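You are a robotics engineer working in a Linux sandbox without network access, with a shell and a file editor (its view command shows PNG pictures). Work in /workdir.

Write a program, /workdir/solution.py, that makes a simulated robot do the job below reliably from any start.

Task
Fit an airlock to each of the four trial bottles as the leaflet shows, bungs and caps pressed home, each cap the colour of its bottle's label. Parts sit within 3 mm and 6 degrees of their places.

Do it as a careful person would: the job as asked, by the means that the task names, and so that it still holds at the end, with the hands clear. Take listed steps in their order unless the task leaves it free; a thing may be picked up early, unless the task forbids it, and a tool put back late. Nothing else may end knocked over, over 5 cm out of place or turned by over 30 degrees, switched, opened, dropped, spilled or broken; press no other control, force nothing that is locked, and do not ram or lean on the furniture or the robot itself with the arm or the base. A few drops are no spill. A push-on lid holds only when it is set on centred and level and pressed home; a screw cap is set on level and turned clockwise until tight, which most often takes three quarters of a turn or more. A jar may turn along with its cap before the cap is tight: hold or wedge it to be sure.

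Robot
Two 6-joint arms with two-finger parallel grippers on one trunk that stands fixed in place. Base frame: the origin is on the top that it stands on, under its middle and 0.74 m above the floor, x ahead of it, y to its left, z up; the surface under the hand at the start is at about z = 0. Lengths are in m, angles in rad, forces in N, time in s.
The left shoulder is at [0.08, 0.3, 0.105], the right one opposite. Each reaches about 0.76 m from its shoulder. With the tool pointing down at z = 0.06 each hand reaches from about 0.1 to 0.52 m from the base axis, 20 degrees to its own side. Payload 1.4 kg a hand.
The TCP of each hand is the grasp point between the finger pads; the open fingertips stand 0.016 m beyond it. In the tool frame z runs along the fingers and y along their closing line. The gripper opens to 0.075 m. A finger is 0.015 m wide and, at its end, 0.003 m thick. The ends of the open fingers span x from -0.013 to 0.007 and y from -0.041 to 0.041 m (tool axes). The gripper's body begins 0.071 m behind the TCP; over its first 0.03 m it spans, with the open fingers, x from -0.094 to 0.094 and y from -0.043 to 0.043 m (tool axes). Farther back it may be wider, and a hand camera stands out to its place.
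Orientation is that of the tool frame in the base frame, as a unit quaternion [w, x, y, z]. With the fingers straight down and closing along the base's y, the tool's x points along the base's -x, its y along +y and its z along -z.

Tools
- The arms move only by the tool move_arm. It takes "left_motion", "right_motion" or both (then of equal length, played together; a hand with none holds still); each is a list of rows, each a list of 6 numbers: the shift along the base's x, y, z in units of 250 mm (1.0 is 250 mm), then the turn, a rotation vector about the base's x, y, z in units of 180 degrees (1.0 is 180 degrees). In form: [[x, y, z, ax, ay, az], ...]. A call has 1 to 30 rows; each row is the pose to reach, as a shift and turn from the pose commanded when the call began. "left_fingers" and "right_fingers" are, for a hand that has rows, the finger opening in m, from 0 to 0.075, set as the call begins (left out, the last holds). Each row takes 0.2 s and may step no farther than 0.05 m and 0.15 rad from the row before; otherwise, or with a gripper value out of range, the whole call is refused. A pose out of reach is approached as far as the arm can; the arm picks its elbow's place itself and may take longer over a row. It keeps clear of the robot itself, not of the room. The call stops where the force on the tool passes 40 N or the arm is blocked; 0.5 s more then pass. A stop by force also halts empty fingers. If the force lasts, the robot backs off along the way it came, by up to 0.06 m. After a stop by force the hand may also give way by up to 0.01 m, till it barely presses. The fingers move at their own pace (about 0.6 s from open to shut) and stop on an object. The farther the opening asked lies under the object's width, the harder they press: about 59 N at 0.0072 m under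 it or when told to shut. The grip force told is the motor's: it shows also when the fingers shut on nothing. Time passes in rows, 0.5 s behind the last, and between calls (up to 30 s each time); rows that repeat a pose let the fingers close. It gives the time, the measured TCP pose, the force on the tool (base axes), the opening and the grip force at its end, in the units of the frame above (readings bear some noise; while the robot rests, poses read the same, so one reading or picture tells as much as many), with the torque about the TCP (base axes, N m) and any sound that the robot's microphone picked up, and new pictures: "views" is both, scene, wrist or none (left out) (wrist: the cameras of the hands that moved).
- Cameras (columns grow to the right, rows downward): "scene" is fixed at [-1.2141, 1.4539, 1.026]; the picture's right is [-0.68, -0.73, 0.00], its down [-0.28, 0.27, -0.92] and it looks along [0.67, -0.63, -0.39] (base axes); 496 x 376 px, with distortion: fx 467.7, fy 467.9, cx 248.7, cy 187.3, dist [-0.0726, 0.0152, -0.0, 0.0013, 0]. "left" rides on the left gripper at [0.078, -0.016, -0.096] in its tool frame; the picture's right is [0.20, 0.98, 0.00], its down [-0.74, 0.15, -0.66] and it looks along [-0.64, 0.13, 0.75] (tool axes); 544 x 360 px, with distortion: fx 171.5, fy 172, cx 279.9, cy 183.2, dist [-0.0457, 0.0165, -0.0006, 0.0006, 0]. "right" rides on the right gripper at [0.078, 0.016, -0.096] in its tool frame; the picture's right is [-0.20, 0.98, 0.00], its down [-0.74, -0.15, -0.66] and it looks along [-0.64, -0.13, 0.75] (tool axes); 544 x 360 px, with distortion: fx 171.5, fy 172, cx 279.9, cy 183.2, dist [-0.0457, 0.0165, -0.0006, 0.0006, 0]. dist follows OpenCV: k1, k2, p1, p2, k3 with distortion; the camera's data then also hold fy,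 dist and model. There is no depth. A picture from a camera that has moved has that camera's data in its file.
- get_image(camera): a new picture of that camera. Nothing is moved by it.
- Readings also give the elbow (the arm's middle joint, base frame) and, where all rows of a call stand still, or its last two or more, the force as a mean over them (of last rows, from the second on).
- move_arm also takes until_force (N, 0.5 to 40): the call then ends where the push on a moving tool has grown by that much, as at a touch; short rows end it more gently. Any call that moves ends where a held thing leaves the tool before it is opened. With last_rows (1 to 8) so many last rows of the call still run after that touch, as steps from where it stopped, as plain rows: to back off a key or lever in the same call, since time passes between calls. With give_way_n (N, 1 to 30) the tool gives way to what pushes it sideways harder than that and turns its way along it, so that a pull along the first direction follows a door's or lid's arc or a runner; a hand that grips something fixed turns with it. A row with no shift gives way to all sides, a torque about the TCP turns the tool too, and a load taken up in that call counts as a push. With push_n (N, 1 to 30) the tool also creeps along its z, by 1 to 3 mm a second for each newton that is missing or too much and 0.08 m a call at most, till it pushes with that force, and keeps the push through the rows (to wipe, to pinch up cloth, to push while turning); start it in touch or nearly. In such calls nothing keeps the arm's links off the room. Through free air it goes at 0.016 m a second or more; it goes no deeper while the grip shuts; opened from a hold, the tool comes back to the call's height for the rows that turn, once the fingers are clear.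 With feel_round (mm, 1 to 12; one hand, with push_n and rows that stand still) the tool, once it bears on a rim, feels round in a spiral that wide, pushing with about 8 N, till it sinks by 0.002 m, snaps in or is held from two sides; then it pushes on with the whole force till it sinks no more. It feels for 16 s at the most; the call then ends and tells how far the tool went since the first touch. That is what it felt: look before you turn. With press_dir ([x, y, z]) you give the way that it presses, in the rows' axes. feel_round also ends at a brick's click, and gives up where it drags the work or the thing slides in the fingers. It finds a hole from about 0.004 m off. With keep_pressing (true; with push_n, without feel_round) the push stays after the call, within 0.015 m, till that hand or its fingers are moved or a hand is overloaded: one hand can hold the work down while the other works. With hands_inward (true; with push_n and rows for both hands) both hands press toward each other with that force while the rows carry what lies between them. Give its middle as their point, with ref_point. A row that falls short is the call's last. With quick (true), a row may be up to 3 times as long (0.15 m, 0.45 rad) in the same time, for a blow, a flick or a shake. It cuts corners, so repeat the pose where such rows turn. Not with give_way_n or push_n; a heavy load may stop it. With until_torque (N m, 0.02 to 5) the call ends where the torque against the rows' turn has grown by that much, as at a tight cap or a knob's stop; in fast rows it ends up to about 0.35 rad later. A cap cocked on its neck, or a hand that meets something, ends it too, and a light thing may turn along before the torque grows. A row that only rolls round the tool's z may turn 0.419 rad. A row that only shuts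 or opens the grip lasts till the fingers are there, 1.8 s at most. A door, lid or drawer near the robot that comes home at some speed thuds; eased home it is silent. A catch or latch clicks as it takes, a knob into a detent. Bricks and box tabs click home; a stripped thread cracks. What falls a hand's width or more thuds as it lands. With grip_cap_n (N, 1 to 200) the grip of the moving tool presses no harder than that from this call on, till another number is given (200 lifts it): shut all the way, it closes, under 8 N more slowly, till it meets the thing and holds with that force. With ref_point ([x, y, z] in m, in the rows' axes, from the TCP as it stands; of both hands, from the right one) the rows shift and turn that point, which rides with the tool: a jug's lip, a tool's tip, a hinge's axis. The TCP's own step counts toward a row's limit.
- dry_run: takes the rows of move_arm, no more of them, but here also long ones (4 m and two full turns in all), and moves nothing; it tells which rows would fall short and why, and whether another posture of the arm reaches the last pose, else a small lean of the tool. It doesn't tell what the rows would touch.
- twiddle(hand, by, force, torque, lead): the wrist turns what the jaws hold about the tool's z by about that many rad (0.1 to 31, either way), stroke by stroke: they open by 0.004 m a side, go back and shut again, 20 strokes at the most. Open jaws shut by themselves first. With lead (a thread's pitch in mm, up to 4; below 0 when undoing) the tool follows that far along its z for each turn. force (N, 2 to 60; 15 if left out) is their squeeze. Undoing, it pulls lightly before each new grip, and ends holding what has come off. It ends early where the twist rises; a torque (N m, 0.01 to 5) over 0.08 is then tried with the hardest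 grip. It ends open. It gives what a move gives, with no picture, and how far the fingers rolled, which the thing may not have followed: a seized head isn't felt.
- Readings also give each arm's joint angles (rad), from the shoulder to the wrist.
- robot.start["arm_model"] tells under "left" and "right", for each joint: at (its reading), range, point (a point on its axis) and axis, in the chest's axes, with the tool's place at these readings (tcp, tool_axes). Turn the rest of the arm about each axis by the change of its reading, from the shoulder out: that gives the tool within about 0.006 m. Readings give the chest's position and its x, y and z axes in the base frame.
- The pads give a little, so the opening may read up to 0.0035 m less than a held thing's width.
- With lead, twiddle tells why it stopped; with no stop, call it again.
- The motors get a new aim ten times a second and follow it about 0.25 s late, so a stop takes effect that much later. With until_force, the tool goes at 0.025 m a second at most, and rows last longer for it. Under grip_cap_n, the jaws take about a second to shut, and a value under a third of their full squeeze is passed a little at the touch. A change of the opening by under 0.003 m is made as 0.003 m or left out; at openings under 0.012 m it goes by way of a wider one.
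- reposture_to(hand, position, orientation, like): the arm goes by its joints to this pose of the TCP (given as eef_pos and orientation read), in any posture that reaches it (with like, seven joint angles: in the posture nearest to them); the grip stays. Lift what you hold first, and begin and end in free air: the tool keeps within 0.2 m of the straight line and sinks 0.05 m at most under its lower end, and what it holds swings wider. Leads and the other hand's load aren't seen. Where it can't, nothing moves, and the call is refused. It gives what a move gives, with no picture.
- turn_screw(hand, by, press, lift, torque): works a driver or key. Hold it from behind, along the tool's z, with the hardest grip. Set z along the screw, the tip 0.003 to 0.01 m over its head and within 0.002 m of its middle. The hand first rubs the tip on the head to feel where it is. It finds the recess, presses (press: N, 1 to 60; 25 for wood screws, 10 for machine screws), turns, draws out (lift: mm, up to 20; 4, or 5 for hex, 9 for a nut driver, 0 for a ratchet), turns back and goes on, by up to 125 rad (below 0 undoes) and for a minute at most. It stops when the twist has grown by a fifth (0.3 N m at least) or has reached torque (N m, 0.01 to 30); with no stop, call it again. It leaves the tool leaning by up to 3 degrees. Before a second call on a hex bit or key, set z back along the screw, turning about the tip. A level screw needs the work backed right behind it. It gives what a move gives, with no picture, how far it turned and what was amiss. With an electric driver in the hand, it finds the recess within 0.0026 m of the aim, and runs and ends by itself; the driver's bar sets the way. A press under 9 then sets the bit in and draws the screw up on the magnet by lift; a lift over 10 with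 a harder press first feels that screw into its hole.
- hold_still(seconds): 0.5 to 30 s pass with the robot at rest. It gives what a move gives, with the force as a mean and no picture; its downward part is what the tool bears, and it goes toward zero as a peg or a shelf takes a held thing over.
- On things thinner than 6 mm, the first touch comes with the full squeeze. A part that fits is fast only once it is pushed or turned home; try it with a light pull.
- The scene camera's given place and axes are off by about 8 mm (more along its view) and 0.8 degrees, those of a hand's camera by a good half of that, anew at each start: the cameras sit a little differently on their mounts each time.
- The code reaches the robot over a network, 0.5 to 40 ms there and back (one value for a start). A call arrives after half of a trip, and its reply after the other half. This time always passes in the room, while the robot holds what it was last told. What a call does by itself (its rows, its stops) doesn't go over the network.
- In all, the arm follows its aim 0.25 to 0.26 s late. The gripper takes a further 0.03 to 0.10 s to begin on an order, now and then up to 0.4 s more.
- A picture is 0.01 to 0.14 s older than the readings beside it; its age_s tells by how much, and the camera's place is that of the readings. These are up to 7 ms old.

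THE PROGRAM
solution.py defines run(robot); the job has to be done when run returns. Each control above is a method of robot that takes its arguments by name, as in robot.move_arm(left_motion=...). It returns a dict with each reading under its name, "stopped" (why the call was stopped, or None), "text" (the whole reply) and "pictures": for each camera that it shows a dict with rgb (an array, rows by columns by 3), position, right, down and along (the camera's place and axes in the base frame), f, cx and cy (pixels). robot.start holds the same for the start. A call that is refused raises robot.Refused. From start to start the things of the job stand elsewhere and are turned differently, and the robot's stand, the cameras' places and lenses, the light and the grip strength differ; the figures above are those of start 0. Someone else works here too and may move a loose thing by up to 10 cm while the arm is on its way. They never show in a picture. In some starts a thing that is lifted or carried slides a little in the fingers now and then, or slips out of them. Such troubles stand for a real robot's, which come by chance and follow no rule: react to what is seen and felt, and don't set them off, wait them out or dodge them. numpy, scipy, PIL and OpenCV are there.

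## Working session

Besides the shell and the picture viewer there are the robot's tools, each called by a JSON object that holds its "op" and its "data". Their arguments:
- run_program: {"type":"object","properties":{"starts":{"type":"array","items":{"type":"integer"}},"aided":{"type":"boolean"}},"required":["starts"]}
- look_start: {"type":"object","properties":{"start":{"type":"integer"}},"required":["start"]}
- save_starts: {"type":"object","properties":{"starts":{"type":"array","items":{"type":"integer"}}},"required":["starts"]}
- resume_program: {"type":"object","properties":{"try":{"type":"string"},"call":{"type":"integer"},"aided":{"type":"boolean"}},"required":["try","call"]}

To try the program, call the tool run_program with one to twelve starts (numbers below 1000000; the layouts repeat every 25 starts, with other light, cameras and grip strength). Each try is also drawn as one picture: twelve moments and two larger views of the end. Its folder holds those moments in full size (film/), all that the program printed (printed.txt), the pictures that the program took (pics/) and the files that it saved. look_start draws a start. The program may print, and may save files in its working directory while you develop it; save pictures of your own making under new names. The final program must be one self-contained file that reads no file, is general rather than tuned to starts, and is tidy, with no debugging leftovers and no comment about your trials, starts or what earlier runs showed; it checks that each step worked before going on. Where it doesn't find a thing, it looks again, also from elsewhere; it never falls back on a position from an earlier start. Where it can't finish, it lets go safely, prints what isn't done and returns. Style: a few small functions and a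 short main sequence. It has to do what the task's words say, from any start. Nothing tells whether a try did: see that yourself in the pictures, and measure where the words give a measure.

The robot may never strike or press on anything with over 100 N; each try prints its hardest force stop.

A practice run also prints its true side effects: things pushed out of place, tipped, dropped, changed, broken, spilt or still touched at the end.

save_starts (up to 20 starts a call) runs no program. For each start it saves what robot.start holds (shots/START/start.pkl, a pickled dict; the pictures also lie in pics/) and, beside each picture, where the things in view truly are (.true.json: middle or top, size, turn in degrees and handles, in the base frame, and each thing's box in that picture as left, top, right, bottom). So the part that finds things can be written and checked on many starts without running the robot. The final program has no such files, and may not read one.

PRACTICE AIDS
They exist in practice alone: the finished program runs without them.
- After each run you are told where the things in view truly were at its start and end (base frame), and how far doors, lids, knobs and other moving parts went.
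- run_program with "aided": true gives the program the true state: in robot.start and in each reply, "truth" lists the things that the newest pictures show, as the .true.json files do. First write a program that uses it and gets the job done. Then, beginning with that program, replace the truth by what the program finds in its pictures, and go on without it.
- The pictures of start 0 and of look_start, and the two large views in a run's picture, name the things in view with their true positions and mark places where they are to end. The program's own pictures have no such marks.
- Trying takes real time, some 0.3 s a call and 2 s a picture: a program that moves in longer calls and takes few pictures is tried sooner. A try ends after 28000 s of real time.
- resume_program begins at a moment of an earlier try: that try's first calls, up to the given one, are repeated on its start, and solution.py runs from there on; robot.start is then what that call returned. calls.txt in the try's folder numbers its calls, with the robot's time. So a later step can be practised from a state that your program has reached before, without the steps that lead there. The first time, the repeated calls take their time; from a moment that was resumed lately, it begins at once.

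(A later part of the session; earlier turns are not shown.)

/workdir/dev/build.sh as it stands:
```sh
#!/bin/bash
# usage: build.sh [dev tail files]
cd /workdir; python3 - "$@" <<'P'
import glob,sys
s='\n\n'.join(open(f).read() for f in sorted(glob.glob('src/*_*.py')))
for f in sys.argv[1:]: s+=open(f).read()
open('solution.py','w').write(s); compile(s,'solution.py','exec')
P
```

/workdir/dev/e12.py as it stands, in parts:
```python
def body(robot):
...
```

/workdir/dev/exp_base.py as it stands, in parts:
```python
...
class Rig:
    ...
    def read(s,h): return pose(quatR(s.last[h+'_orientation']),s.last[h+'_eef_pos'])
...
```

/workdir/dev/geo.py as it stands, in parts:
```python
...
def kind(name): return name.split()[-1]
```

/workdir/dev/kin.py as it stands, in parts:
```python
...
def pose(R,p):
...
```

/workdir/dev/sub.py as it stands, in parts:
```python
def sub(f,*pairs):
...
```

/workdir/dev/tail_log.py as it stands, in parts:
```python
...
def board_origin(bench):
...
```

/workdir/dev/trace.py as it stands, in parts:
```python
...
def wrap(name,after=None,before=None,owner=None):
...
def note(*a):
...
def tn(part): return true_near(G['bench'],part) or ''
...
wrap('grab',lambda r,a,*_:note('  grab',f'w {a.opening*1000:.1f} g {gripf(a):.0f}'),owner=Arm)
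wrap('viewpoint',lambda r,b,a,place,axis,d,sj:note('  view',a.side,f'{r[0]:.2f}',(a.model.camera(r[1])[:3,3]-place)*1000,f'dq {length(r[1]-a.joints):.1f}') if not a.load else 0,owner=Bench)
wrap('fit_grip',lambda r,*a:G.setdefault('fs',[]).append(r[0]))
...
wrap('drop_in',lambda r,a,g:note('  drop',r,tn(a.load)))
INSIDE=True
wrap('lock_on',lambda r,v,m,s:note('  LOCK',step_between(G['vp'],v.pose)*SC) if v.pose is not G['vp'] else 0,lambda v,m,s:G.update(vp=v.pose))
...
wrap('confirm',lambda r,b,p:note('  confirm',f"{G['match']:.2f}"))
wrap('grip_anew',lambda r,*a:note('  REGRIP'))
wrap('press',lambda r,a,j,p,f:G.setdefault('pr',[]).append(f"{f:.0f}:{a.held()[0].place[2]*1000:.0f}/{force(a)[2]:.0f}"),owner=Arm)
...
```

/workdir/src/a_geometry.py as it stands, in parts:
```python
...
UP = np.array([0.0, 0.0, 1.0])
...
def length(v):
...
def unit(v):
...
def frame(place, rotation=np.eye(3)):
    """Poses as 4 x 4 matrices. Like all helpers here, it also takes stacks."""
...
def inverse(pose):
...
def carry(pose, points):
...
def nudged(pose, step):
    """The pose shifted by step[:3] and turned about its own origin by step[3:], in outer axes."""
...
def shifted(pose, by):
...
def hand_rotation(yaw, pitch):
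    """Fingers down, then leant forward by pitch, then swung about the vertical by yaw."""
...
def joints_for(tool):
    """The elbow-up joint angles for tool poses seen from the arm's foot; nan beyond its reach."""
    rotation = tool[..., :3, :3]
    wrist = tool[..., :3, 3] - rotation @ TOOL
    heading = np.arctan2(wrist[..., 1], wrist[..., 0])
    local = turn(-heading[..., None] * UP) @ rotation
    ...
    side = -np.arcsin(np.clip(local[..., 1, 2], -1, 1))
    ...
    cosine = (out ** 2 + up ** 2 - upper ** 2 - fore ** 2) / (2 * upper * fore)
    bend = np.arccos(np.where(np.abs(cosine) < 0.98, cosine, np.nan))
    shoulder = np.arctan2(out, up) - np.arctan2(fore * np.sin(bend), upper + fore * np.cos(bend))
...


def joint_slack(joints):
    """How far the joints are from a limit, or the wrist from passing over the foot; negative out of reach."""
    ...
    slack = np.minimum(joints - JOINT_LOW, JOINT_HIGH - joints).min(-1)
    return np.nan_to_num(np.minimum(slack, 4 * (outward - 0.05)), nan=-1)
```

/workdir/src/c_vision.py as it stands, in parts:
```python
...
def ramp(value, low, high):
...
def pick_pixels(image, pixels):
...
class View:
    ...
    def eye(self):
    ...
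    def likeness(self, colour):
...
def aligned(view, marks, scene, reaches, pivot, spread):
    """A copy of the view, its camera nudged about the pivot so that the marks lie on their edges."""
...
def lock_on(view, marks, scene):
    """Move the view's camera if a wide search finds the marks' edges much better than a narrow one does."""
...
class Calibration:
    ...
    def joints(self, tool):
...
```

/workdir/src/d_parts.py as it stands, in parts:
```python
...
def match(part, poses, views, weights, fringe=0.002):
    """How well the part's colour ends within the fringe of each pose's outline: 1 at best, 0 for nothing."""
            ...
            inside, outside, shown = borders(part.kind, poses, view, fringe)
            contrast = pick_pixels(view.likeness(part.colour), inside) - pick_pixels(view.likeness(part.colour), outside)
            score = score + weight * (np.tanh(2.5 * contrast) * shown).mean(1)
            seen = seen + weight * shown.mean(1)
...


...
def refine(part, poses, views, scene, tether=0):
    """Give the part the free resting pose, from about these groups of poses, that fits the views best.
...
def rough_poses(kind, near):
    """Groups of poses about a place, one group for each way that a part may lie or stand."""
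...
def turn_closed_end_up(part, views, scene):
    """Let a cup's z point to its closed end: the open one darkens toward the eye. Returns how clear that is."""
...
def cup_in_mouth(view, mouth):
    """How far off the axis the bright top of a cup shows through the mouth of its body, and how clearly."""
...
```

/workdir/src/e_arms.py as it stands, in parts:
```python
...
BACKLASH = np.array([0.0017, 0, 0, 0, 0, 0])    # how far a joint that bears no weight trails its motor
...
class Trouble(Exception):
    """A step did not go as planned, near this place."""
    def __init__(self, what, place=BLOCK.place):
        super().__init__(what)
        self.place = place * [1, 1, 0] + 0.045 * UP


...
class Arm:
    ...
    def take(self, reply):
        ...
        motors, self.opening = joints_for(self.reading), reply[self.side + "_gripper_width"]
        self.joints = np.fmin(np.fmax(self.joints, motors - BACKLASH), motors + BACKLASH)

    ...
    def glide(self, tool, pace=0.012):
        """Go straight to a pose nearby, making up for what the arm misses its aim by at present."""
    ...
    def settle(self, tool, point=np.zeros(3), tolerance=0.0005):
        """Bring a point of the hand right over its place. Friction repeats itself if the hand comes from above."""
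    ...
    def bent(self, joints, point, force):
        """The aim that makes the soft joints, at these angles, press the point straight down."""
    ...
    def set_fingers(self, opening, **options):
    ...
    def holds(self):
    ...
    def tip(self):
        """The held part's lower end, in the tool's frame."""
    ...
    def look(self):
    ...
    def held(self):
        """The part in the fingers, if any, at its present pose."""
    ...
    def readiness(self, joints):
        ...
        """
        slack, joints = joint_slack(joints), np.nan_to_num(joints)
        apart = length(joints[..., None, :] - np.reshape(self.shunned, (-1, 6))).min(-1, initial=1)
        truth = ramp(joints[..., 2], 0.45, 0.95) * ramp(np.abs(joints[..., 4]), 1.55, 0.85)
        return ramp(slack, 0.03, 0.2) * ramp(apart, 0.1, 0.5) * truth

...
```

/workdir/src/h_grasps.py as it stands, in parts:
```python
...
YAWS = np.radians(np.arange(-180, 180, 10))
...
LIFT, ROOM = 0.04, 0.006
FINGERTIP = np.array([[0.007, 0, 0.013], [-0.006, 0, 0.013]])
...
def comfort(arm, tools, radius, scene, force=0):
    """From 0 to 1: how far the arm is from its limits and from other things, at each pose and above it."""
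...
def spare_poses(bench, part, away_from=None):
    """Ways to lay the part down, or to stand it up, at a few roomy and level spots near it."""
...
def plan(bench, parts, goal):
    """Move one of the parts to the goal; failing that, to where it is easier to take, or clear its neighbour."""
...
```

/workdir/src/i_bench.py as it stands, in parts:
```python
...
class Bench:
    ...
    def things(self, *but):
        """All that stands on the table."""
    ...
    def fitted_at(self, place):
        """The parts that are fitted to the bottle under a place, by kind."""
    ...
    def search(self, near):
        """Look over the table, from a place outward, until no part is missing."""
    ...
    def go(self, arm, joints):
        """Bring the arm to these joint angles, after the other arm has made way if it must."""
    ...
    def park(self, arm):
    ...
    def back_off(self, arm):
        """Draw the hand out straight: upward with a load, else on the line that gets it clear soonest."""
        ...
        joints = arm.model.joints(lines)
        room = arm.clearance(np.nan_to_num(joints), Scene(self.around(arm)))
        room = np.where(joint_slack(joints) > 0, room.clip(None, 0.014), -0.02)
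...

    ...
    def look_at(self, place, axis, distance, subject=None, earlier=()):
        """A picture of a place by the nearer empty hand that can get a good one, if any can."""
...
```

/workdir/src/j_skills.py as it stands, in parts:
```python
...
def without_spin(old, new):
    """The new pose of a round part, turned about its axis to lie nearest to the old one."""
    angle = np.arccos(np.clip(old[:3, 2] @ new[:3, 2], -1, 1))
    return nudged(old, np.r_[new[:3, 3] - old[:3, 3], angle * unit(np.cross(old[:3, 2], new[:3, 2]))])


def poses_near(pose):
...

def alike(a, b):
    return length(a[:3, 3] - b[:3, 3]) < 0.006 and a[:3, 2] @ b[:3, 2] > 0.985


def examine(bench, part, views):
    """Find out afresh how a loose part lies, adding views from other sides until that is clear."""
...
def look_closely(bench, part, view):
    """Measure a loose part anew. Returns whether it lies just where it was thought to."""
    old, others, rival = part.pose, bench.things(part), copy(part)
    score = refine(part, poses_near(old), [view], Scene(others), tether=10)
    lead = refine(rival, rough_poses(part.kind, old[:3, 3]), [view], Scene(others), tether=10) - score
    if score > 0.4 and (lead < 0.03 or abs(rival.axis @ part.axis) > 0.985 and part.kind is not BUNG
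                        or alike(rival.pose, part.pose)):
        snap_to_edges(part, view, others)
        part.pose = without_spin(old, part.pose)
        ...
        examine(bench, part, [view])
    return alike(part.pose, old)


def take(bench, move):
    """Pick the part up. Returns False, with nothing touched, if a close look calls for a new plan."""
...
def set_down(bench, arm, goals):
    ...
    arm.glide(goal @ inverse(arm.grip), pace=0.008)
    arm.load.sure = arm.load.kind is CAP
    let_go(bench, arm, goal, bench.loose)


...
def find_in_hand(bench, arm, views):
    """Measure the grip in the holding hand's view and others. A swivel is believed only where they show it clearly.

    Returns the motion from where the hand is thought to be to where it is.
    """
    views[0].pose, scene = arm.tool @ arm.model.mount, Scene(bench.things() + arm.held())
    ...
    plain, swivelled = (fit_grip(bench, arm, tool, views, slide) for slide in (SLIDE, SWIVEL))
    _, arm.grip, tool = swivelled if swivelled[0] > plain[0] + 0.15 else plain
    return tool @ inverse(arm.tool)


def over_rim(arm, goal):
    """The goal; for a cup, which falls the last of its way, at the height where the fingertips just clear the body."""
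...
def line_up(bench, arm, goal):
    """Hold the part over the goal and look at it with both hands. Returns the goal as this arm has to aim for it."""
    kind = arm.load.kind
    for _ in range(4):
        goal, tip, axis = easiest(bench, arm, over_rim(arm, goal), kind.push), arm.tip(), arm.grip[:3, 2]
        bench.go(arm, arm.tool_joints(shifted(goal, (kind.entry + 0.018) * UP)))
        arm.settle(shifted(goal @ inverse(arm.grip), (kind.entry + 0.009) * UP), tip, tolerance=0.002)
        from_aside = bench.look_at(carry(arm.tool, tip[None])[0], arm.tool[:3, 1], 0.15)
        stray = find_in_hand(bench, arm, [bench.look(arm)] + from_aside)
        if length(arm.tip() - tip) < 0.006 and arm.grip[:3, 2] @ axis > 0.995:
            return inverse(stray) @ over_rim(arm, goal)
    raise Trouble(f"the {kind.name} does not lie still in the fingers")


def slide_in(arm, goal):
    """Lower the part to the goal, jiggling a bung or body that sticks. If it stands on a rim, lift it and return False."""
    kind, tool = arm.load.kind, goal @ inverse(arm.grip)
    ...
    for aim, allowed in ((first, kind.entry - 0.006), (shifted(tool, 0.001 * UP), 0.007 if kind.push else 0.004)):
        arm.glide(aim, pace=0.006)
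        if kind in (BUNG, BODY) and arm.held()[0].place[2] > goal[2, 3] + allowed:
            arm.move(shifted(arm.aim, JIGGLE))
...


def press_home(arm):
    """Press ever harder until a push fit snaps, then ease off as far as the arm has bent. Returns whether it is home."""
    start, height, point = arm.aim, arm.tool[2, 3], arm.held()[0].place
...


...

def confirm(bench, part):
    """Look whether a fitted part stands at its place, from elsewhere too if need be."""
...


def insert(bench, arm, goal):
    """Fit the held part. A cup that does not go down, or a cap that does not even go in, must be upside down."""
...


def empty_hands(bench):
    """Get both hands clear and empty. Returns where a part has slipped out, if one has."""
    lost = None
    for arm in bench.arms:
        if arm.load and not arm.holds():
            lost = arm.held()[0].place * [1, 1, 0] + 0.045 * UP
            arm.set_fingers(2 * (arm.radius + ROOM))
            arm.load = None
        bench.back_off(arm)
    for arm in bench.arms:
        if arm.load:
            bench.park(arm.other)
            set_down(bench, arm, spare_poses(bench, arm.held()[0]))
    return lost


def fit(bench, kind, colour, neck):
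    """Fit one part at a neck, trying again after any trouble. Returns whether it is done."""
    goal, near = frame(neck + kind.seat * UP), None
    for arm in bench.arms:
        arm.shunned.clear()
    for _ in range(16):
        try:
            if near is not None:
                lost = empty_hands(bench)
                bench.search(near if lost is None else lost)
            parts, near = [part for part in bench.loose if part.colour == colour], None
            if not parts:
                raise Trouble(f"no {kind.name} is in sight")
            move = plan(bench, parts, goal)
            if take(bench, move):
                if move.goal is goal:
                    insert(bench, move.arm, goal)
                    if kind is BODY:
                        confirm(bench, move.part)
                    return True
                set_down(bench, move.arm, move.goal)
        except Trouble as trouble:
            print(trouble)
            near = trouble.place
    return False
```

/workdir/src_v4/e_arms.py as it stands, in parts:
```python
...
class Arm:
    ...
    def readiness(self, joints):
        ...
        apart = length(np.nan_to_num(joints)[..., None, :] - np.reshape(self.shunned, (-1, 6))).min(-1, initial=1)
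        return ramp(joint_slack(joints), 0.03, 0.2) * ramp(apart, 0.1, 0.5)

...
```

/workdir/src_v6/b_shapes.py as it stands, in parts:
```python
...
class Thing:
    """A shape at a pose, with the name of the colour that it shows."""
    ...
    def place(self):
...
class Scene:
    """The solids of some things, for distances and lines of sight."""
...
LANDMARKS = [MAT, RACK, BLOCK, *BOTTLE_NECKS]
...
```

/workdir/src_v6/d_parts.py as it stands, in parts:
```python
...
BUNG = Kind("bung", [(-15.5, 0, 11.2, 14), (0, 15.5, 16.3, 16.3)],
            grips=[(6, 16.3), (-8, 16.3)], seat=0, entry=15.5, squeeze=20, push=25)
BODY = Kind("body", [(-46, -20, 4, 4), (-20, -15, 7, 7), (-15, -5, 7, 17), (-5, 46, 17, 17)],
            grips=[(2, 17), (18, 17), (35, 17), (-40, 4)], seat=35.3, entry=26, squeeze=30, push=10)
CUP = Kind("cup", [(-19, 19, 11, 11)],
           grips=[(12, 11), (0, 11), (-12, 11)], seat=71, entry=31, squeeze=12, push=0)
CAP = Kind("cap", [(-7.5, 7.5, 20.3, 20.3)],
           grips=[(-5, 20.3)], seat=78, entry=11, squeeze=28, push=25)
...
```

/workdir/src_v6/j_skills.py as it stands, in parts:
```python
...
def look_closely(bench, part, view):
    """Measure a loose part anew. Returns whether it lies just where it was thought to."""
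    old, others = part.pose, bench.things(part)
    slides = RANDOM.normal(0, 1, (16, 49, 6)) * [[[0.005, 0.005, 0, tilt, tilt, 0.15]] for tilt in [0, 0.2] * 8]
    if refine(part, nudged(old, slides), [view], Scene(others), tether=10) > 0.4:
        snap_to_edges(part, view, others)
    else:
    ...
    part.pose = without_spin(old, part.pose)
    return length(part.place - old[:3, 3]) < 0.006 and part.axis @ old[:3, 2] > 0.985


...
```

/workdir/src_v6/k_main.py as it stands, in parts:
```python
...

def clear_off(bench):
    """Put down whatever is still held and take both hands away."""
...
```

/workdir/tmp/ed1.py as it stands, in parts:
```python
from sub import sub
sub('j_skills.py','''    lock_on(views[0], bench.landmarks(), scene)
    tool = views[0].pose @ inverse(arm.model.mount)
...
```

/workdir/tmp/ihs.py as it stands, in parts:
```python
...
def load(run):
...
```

```bash
cd /workdir && export PYTHONPATH=dev:$PYTHONPATH && python3 - <<'E'
from sub import sub
sub('j_skills.py','''def alike(a, b):
    return length(a[:3, 3] - b[:3, 3]) < 0.006 and a[:3, 2] @ b[:3, 2] > 0.985


''','',
'''    old, others, rival = part.pose, bench.things(part), copy(part)
    score = refine(part, poses_near(old), [view], Scene(others), tether=10)
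    lead = refine(rival, rough_poses(part.kind, old[:3, 3]), [view], Scene(others), tether=10) - score
    if score > 0.4 and (lead < 0.03 or abs(rival.axis @ part.axis) > 0.985 and part.kind is not BUNG
                        or alike(rival.pose, part.pose)):
''','''    old, others = part.pose, bench.things(part)
    rival = refine(copy(part), rough_poses(part.kind, part.place), [view], Scene(others), tether=10)
    if refine(part, poses_near(old), [view], Scene(others), tether=10) > max(0.4, rival - 0.025):
''','''    return alike(part.pose, old)
''','''    return length(part.place - old[:3, 3]) < 0.006 and part.axis @ old[:3, 2] > 0.985
''',
# D
'''    Returns the motion from where the hand is thought to be to where it is.
''','''    Returns how well the part fits the views, and the motion from where the hand is thought to be to where it is.
''',
'''    _, arm.grip, tool = swivelled if swivelled[0] > plain[0] + 0.15 else plain
    return tool @ inverse(arm.tool)
''','''    score, arm.grip, tool = swivelled if swivelled[0] > plain[0] + 0.15 else plain
    return score / len(views), tool @ inverse(arm.tool)
''',
'''    kind = arm.load.kind
    for _ in range(4):
''','''    kind, from_aside = arm.load.kind, []
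    for _ in range(4):
''',
'''arm.tool[:3, 1], 0.15)
        stray = find_in_hand(bench, arm, [bench.look(arm)] + from_aside)
        if length(arm.tip() - tip) < 0.006 and arm.grip[:3, 2] @ axis > 0.995:
            return inverse(stray) @ over_rim(arm, goal)
    raise Trouble(f"the {kind.name} does not lie still in the fingers")
''','''arm.tool[:3, 1], 0.15, earlier=from_aside)
        score, stray = find_in_hand(bench, arm, [bench.look(arm)] + from_aside)
        if score > 0.3 * bench.strictness and length(arm.tip() - tip) < 0.006 and arm.grip[:3, 2] @ axis > 0.995:
            return inverse(stray) @ over_rim(arm, goal)
    raise Trouble(f"the {kind.name} does not lie in the fingers as it should")
''',
'''        arm.glide(aim, pace=0.006)
''','''        arm.glide(aim, pace=0.0025 if kind is CAP else 0.006)
''')
s=open('src/j_skills.py').read()
a=s.index('def confirm('); b=s.index('def insert(')
s=s[:a]+s[b:]
a=s.index('def empty_hands(')
s=s[:a].rstrip()+'\n'
open('src/j_skills.py','w').write(s)
open('src/k_checks.py','w').write('''# ---------------------------------------------------------------------------- checking what is fitted

FLICK_PITCHES = np.radians([-40, -30, 30, 40, 50, 60, 70, 80])
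FLICK_GAIN = 0.0005     # how far a cup slides with each flick of its body


def confirm(bench, part):
    """Look whether a fitted part stands at its place, from elsewhere too if need be."""
    views = []
    for axis in np.eye(3)[[2, 1, 0, 2]]:
        for view in bench.look_at(part.place, axis, 0.18, part, views):
            views.append(view)
            lock_on(view, LANDMARKS, Scene(bench.things()))
            if match(part, part.pose[None], [view], [1])[0] > 0.18:
                return
    bench.fitted.remove(part)
    raise Trouble(f"the {part.kind.name} has not stayed in its place", part.place)


def cup_offset(bench, body):
    """How far off the axis a cup stands in a fitted body; None if no cup shows in it."""
    mouth, views = body.place + BODY.half_length * UP, []
    marks = [bench.fitted_at(mouth)[BUNG], body]
    for _ in range(4):
        for view in bench.look_at(mouth - CUP_DEPTH * UP, UP, 0.13, body, views):
            views.append(view)
            view = aligned(view, marks, Scene(bench.things()), (3, 2, 2), mouth, np.repeat([0.002, 0.003], 3))
            offset, clarity = cup_in_mouth(view, mouth)
            if clarity > 0.4:
                return offset


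def astride(bench, body, way):
    """The arm and tool pose that best put a fingertip on each side of a body's rim, closing along a given way."""
    tools = frame(np.zeros(3), hand_rotation(YAWS, FLICK_PITCHES[:, None])).reshape(-1, 4, 4)
    tips = carry(tools, FINGERTIP)
    lowest = tips[np.arange(len(tips)), tips[..., 2].argmin(1)]
    tools = shifted(tools, body.place + (BODY.half_length - 0.004) * UP - lowest)
    scene = Scene(bench.things(*bench.fitted_at(body.place).values()))
    merits = np.array([comfort(arm, tools, BODY.radius, scene) * (tools[:, :3, 1] @ way) ** 8 for arm in bench.arms])
    if not merits.any():
        raise Trouble("neither hand can get at the body")
    side, best = np.unravel_index(merits.argmax(), merits.shape)
    return bench.arms[side], tools[best]


def flick(bench, body, offset):
    """Tip a body, within its play, toward its cup's side and let it spring back, so that the cup slides inward."""
    arm, tool = astride(bench, body, unit(offset))
    way = tool[:3, 1] * np.sign(tool[:3, 1] @ offset)
    arm.set_fingers(2 * (BODY.radius + ROOM))
    bench.go(arm, arm.model.joints(shifted(tool, 0.03 * UP)))
    for _ in range(min(round(length(offset) / FLICK_GAIN) - 1, 4)):
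        arm.settle(shifted(tool, 0.008 * UP), tolerance=0.002)
        arm.settle(tool, tolerance=0.001)
        for _ in range(2):
            arm.glide(shifted(tool, (ROOM + 0.0035) * way), pace=0.004)
        arm.move([shifted(arm.aim, 0.015 * UP)] * 2)
    bench.back_off(arm)


def centre_cup(bench, body):
    """Measure the cup in a body and flick it toward the middle until it stands near enough."""
    for _ in range(5):
        offset = cup_offset(bench, body)
        if offset is None or length(offset) < 0.0013:
            return
        flick(bench, body, offset)
''')
import os; os.rename('src/k_main.py','src/l_main.py')
sub('l_main.py','''def clear_off(bench):''','''def empty_hands(bench):
    """Get both hands clear and empty. Returns where a part has slipped out, if one has."""
    lost = None
    for arm in bench.arms:
        if arm.load and not arm.holds():
            lost = arm.held()[0]
            arm.set_fingers(2 * (arm.radius + ROOM))
            arm.load = None
        bench.back_off(arm)
    for arm in bench.arms:
        if arm.load:
            bench.park(arm.other)
            set_down(bench, arm, spare_poses(bench, arm.held()[0]))
    return lost


def recover(bench, near):
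    """Empty the hands and find all parts again. A cup that slipped out over a body may have fallen into place."""
    lost = empty_hands(bench)
    if lost:
        near, stack = lost.place, bench.fitted_at(lost.place)
        if lost.kind is CUP and list(stack) == [BUNG, BODY] and cup_offset(bench, stack[BODY]) is not None:
            lost.pose = shifted(stack[BUNG].pose, CUP.seat * UP)
            bench.fitted.append(lost)
    bench.search(near * [1, 1, 0] + 0.045 * UP)


def fetch(bench, colour, goal):
    """Fit a part of this colour at the goal, or else make one move toward that."""
    parts = [part for part in bench.loose if part.colour == colour]
    if not parts:
        raise Trouble("the next part is nowhere in sight")
    move = plan(bench, parts, goal)
    if take(bench, move):
        if move.goal is goal:
            insert(bench, move.arm, goal)
        else:
            set_down(bench, move.arm, move.goal)


def fit(bench, kind, colour, neck):
    """Fit one part at a neck and check it, trying again after any trouble. Returns whether it is there."""
    goal, near = frame(neck + kind.seat * UP), None
    for arm in bench.arms:
        arm.shunned.clear()
    for _ in range(18):
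        try:
            if near is not None:
                recover(bench, near)
            stack, near = bench.fitted_at(neck), None
            if kind not in stack:
                fetch(bench, colour, goal)
                continue
            if kind is BODY:
                confirm(bench, stack[BODY])
            if kind is CUP:
                centre_cup(bench, stack[BODY])
            break
        except Trouble as trouble:
            print(trouble)
            near = trouble.place
    return kind in bench.fitted_at(neck)


def clear_off(bench):''','"""Get both hands clear and empty. Returns where a part has slipped out, if one has."""','"""Get both hands clear and empty. Returns the part that has slipped out, if one has."""')
sub('e_arms.py','''        self.place = place * [1, 1, 0] + 0.045 * UP
''','''        self.place = place
''')
sub('dev/trace.py','lambda r,b,a,place,axis,d,sj:','lambda r,b,a,place,axis,d,sj,e:',
"wrap('grip_anew'","""wrap('examine',lambda r,b,p,v:note('  EXAMINE',p.colour,f"{G['score']:.2f}",p.axis,tn(p)))
def _tc(b,body):
    o=board_origin(b)
    for t in G['robot'].truth:
        c=np.array(t['centre'])-o-body.place*[1,1,0]
        if t['name'].endswith('cup') and length(c[:2])<.012: return c*1000
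wrap('cup_in_mouth',lambda r,v,m:note('  mouth',r[0][:2]*1000,f'{r[1]:.2f}'))
wrap('cup_offset',lambda r,b,body:note('  OFFSET',None if r is None else r[:2]*1000,'true',_tc(b,body)))
wrap('astride',lambda r,b,body,way:note('  FLICK',r[0].side,f'{abs(r[1][:3,1]@way):.2f}'))
wrap('grip_anew'""","INSIDE=True","INSIDE=False")
E
grep -n "BODY_RIM\|find_closed_end" src/*.py dev/trace.py; sed -n '/^def examine/,/^def take/p' src/j_skills.py; awk 'length>120{print FILENAME": "FNR": "length}' src/*.py
```

```text
def examine(bench, part, views):
    """Find out afresh how a loose part lies, adding views from other sides until that is clear."""
    old, scene = part.pose, Scene(bench.things(part))
    for _ in range(3):
        views = views + bench.look_at(part.place, part.axis if part.kind is CUP else UP, 0.15, part, views)
        if views:
            poses = np.concatenate([poses_near(part.pose), rough_poses(part.kind, part.place)])
            score = refine(part, poses, views, scene, tether=5)
            if score < 0.27 * bench.strictness:
                if len(views) > 1:
                    bench.loose.remove(part)
                    bench.not_there.append(Thing(part.shape, old))
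                    raise Trouble(f"the {part.kind.name} is not where it was seen", old[:3, 3])
            elif (part.kind is not CUP or turn_closed_end_up(part, views, scene) > 0.6) and len(views) > 1:
                break
    part.pose, part.sure = without_spin(old, part.pose), True


def look_closely(bench, part, view):
    """Measure a loose part anew. Returns whether it lies just where it was thought to."""
    old, others = part.pose, bench.things(part)
    rival = refine(copy(part), rough_poses(part.kind, part.place), [view], Scene(others), tether=10)
    if refine(part, poses_near(old), [view], Scene(others), tether=10) > max(0.4, rival - 0.025):
        snap_to_edges(part, view, others)
        part.pose = without_spin(old, part.pose)
    else:
        part.pose = old
        examine(bench, part, [view])
    return length(part.place - old[:3, 3]) < 0.006 and part.axis @ old[:3, 2] > 0.985


def take(bench, move):
src/d_parts.py: 114: 121
src/j_skills.py: 177: 123
src/j_skills.py: 192: 121
```

```bash
cd /workdir && export PYTHONPATH=dev:$PYTHONPATH && python3 - <<'E'
from sub import sub
s=open('src/j_skills.py').read()
a=s.index('def examine'); b=s.index('def look_closely')
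s=s[:a]+'''def examine(bench, part, views):
    """Find out afresh how a loose part lies, adding views from other sides until that is clear."""
    old, scene = part.pose, Scene(bench.things(part))
    poses = np.concatenate([poses_near(old), rough_poses(part.kind, part.place)])
    for _ in range(4):
        views = views + bench.look_at(part.place, part.axis if part.kind is CUP else UP, 0.15, part, views)
        if len(views) < 2:
            continue
        if refine(part, poses, views, scene, tether=5) < 0.27 * bench.strictness:
            bench.loose.remove(part)
            bench.not_there.append(Thing(part.shape, old))
            raise Trouble(f"the {part.kind.name} is not where it was seen", old[:3, 3])
        if part.kind is not CUP or turn_closed_end_up(part, views, scene) > 0.6:
            break
    part.pose, part.sure = without_spin(old, part.pose), True


'''+s[b:]
open('src/j_skills.py','w').write(s)
sub('j_skills.py','''    return nudged(old, np.r_[new[:3, 3] - old[:3, 3], angle * unit(np.cross(old[:3, 2], new[:3, 2]))])
''','''    about = unit(np.cross(old[:3, 2], new[:3, 2]) + 1e-7 * old[:3, 0])
    return nudged(old, np.r_[new[:3, 3] - old[:3, 3], angle * about])
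''','arm.load.sure = arm.load.kind is CAP','arm.load.sure = arm.load.kind in (CUP, CAP)',
'"""Lower the part to the goal, jiggling a bung or body that sticks. If it stands on a rim, lift it and return False."""','"""Lower the part to the goal, jiggling a bung or body that sticks. If it stands on a rim, lift it and say so."""',
'"""Press ever harder until a push fit snaps, then ease off as far as the arm has bent. Returns whether it is home."""','"""Press ever harder until the part snaps in, then let the arm unbend. Returns whether it is home."""')
sub('d_parts.py','''            contrast = pick_pixels(view.likeness(part.colour), inside) - pick_pixels(view.likeness(part.colour), outside)
''','''            likeness = view.likeness(part.colour)
            contrast = pick_pixels(likeness, inside) - pick_pixels(likeness, outside)
''')
sub('a_geometry.py','seen from the arm\'s foot; nan beyond its reach.','seen from the arm\'s foot; past a limit if out of reach.',
'np.arccos(np.where(np.abs(cosine) < 0.98, cosine, np.nan))','np.arccos(np.clip(cosine, -1, 1))',
'return np.nan_to_num(np.minimum(slack, 4 * (outward - 0.05)), nan=-1)','return np.minimum(slack, 4 * (outward - 0.05))')
sub('e_arms.py','np.fmin(np.fmax(self.joints, motors - BACKLASH), motors + BACKLASH)','self.joints.clip(motors - BACKLASH, motors + BACKLASH)',
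'''        slack, joints = joint_slack(joints), np.nan_to_num(joints)
''','','return ramp(slack, 0.03, 0.2)','return ramp(joint_slack(joints), 0.03, 0.2)')
sub('i_bench.py','np.nan_to_num(joints)','joints')
E
grep -n "nan" src/*.py; python3 tmp/hov.py '032' 'bung cup body cap' | cut -c1-250; grep -l "leant" runs/0[23]*/printed.txt runs/0[23]*/calls.txt 2>/dev/null | head; ls runs/032_start107/cp* | tr '\n' ' ' | sed 's/runs.032_start107.//g'
```

```text
  bung standing 37 score min/med 0.00 0.77 err med 1.3 rms 1.8 107/112:s0.58,e4,t0 115/60:s0.77,e4,t1 123/122:s0.00,e1,t0 GONE
  bung lying 11 score min/med 0.68 0.80 err med 1.6 rms 1.8 107/137:s0.79,e2,t13 GONE
  body standing 16 score min/med 0.47 0.57 err med 2.2 rms 2.3 122/165:s0.57,e3,t1 GONE 112/497:s0.05,d220,e220
  body lying 30 score min/med 0.42 0.65 err med 1.0 rms 1.7 107/275:s0.65,e3,t0 122/255:s0.52,e5,t1 GONE
  cup standing 40 score min/med 0.35 0.69 err med 1.5 rms 1.8 107/410:s0.35,e3,t0 122/340:s0.52,e5,t0 GONE 100/338:s0.00,d82,e82 110/317:s-0.08,d43,e43 123/463:s-0.02,d58,e58
  cup lying 10 score min/med 0.44 0.73 err med 2.3 rms 2.5 115/452:s0.68,e3,t1 122/416:s0.69,e4,t1 GONE
  cap standing 45 score min/med 0.42 0.84 err med 1.7 rms 1.9 107/587:s0.52,e4,t0 108/536:s0.62,e3,t0 GONE
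cp108.pkl cp133.pkl cp182.pkl cp213.pkl cp240.pkl cp270.pkl cp312.pkl cp343.pkl cp374.pkl cp404.pkl cp438.pkl cp462.pkl cp550.pkl cp56.pkl cp581.pkl cp609.pkl cp82.pkl 
```

```bash
cd /workdir && cat > dev/e_empty.py <<'E'

wrap('confirm',lambda r,b,p:(note('  EMPTY test'),cup_offset(b,p)))
E
dev/build.sh dev/tail_log.py dev/trace.py dev/e_empty.py && python3 -c "import solution"
```

```text
(no output)
```

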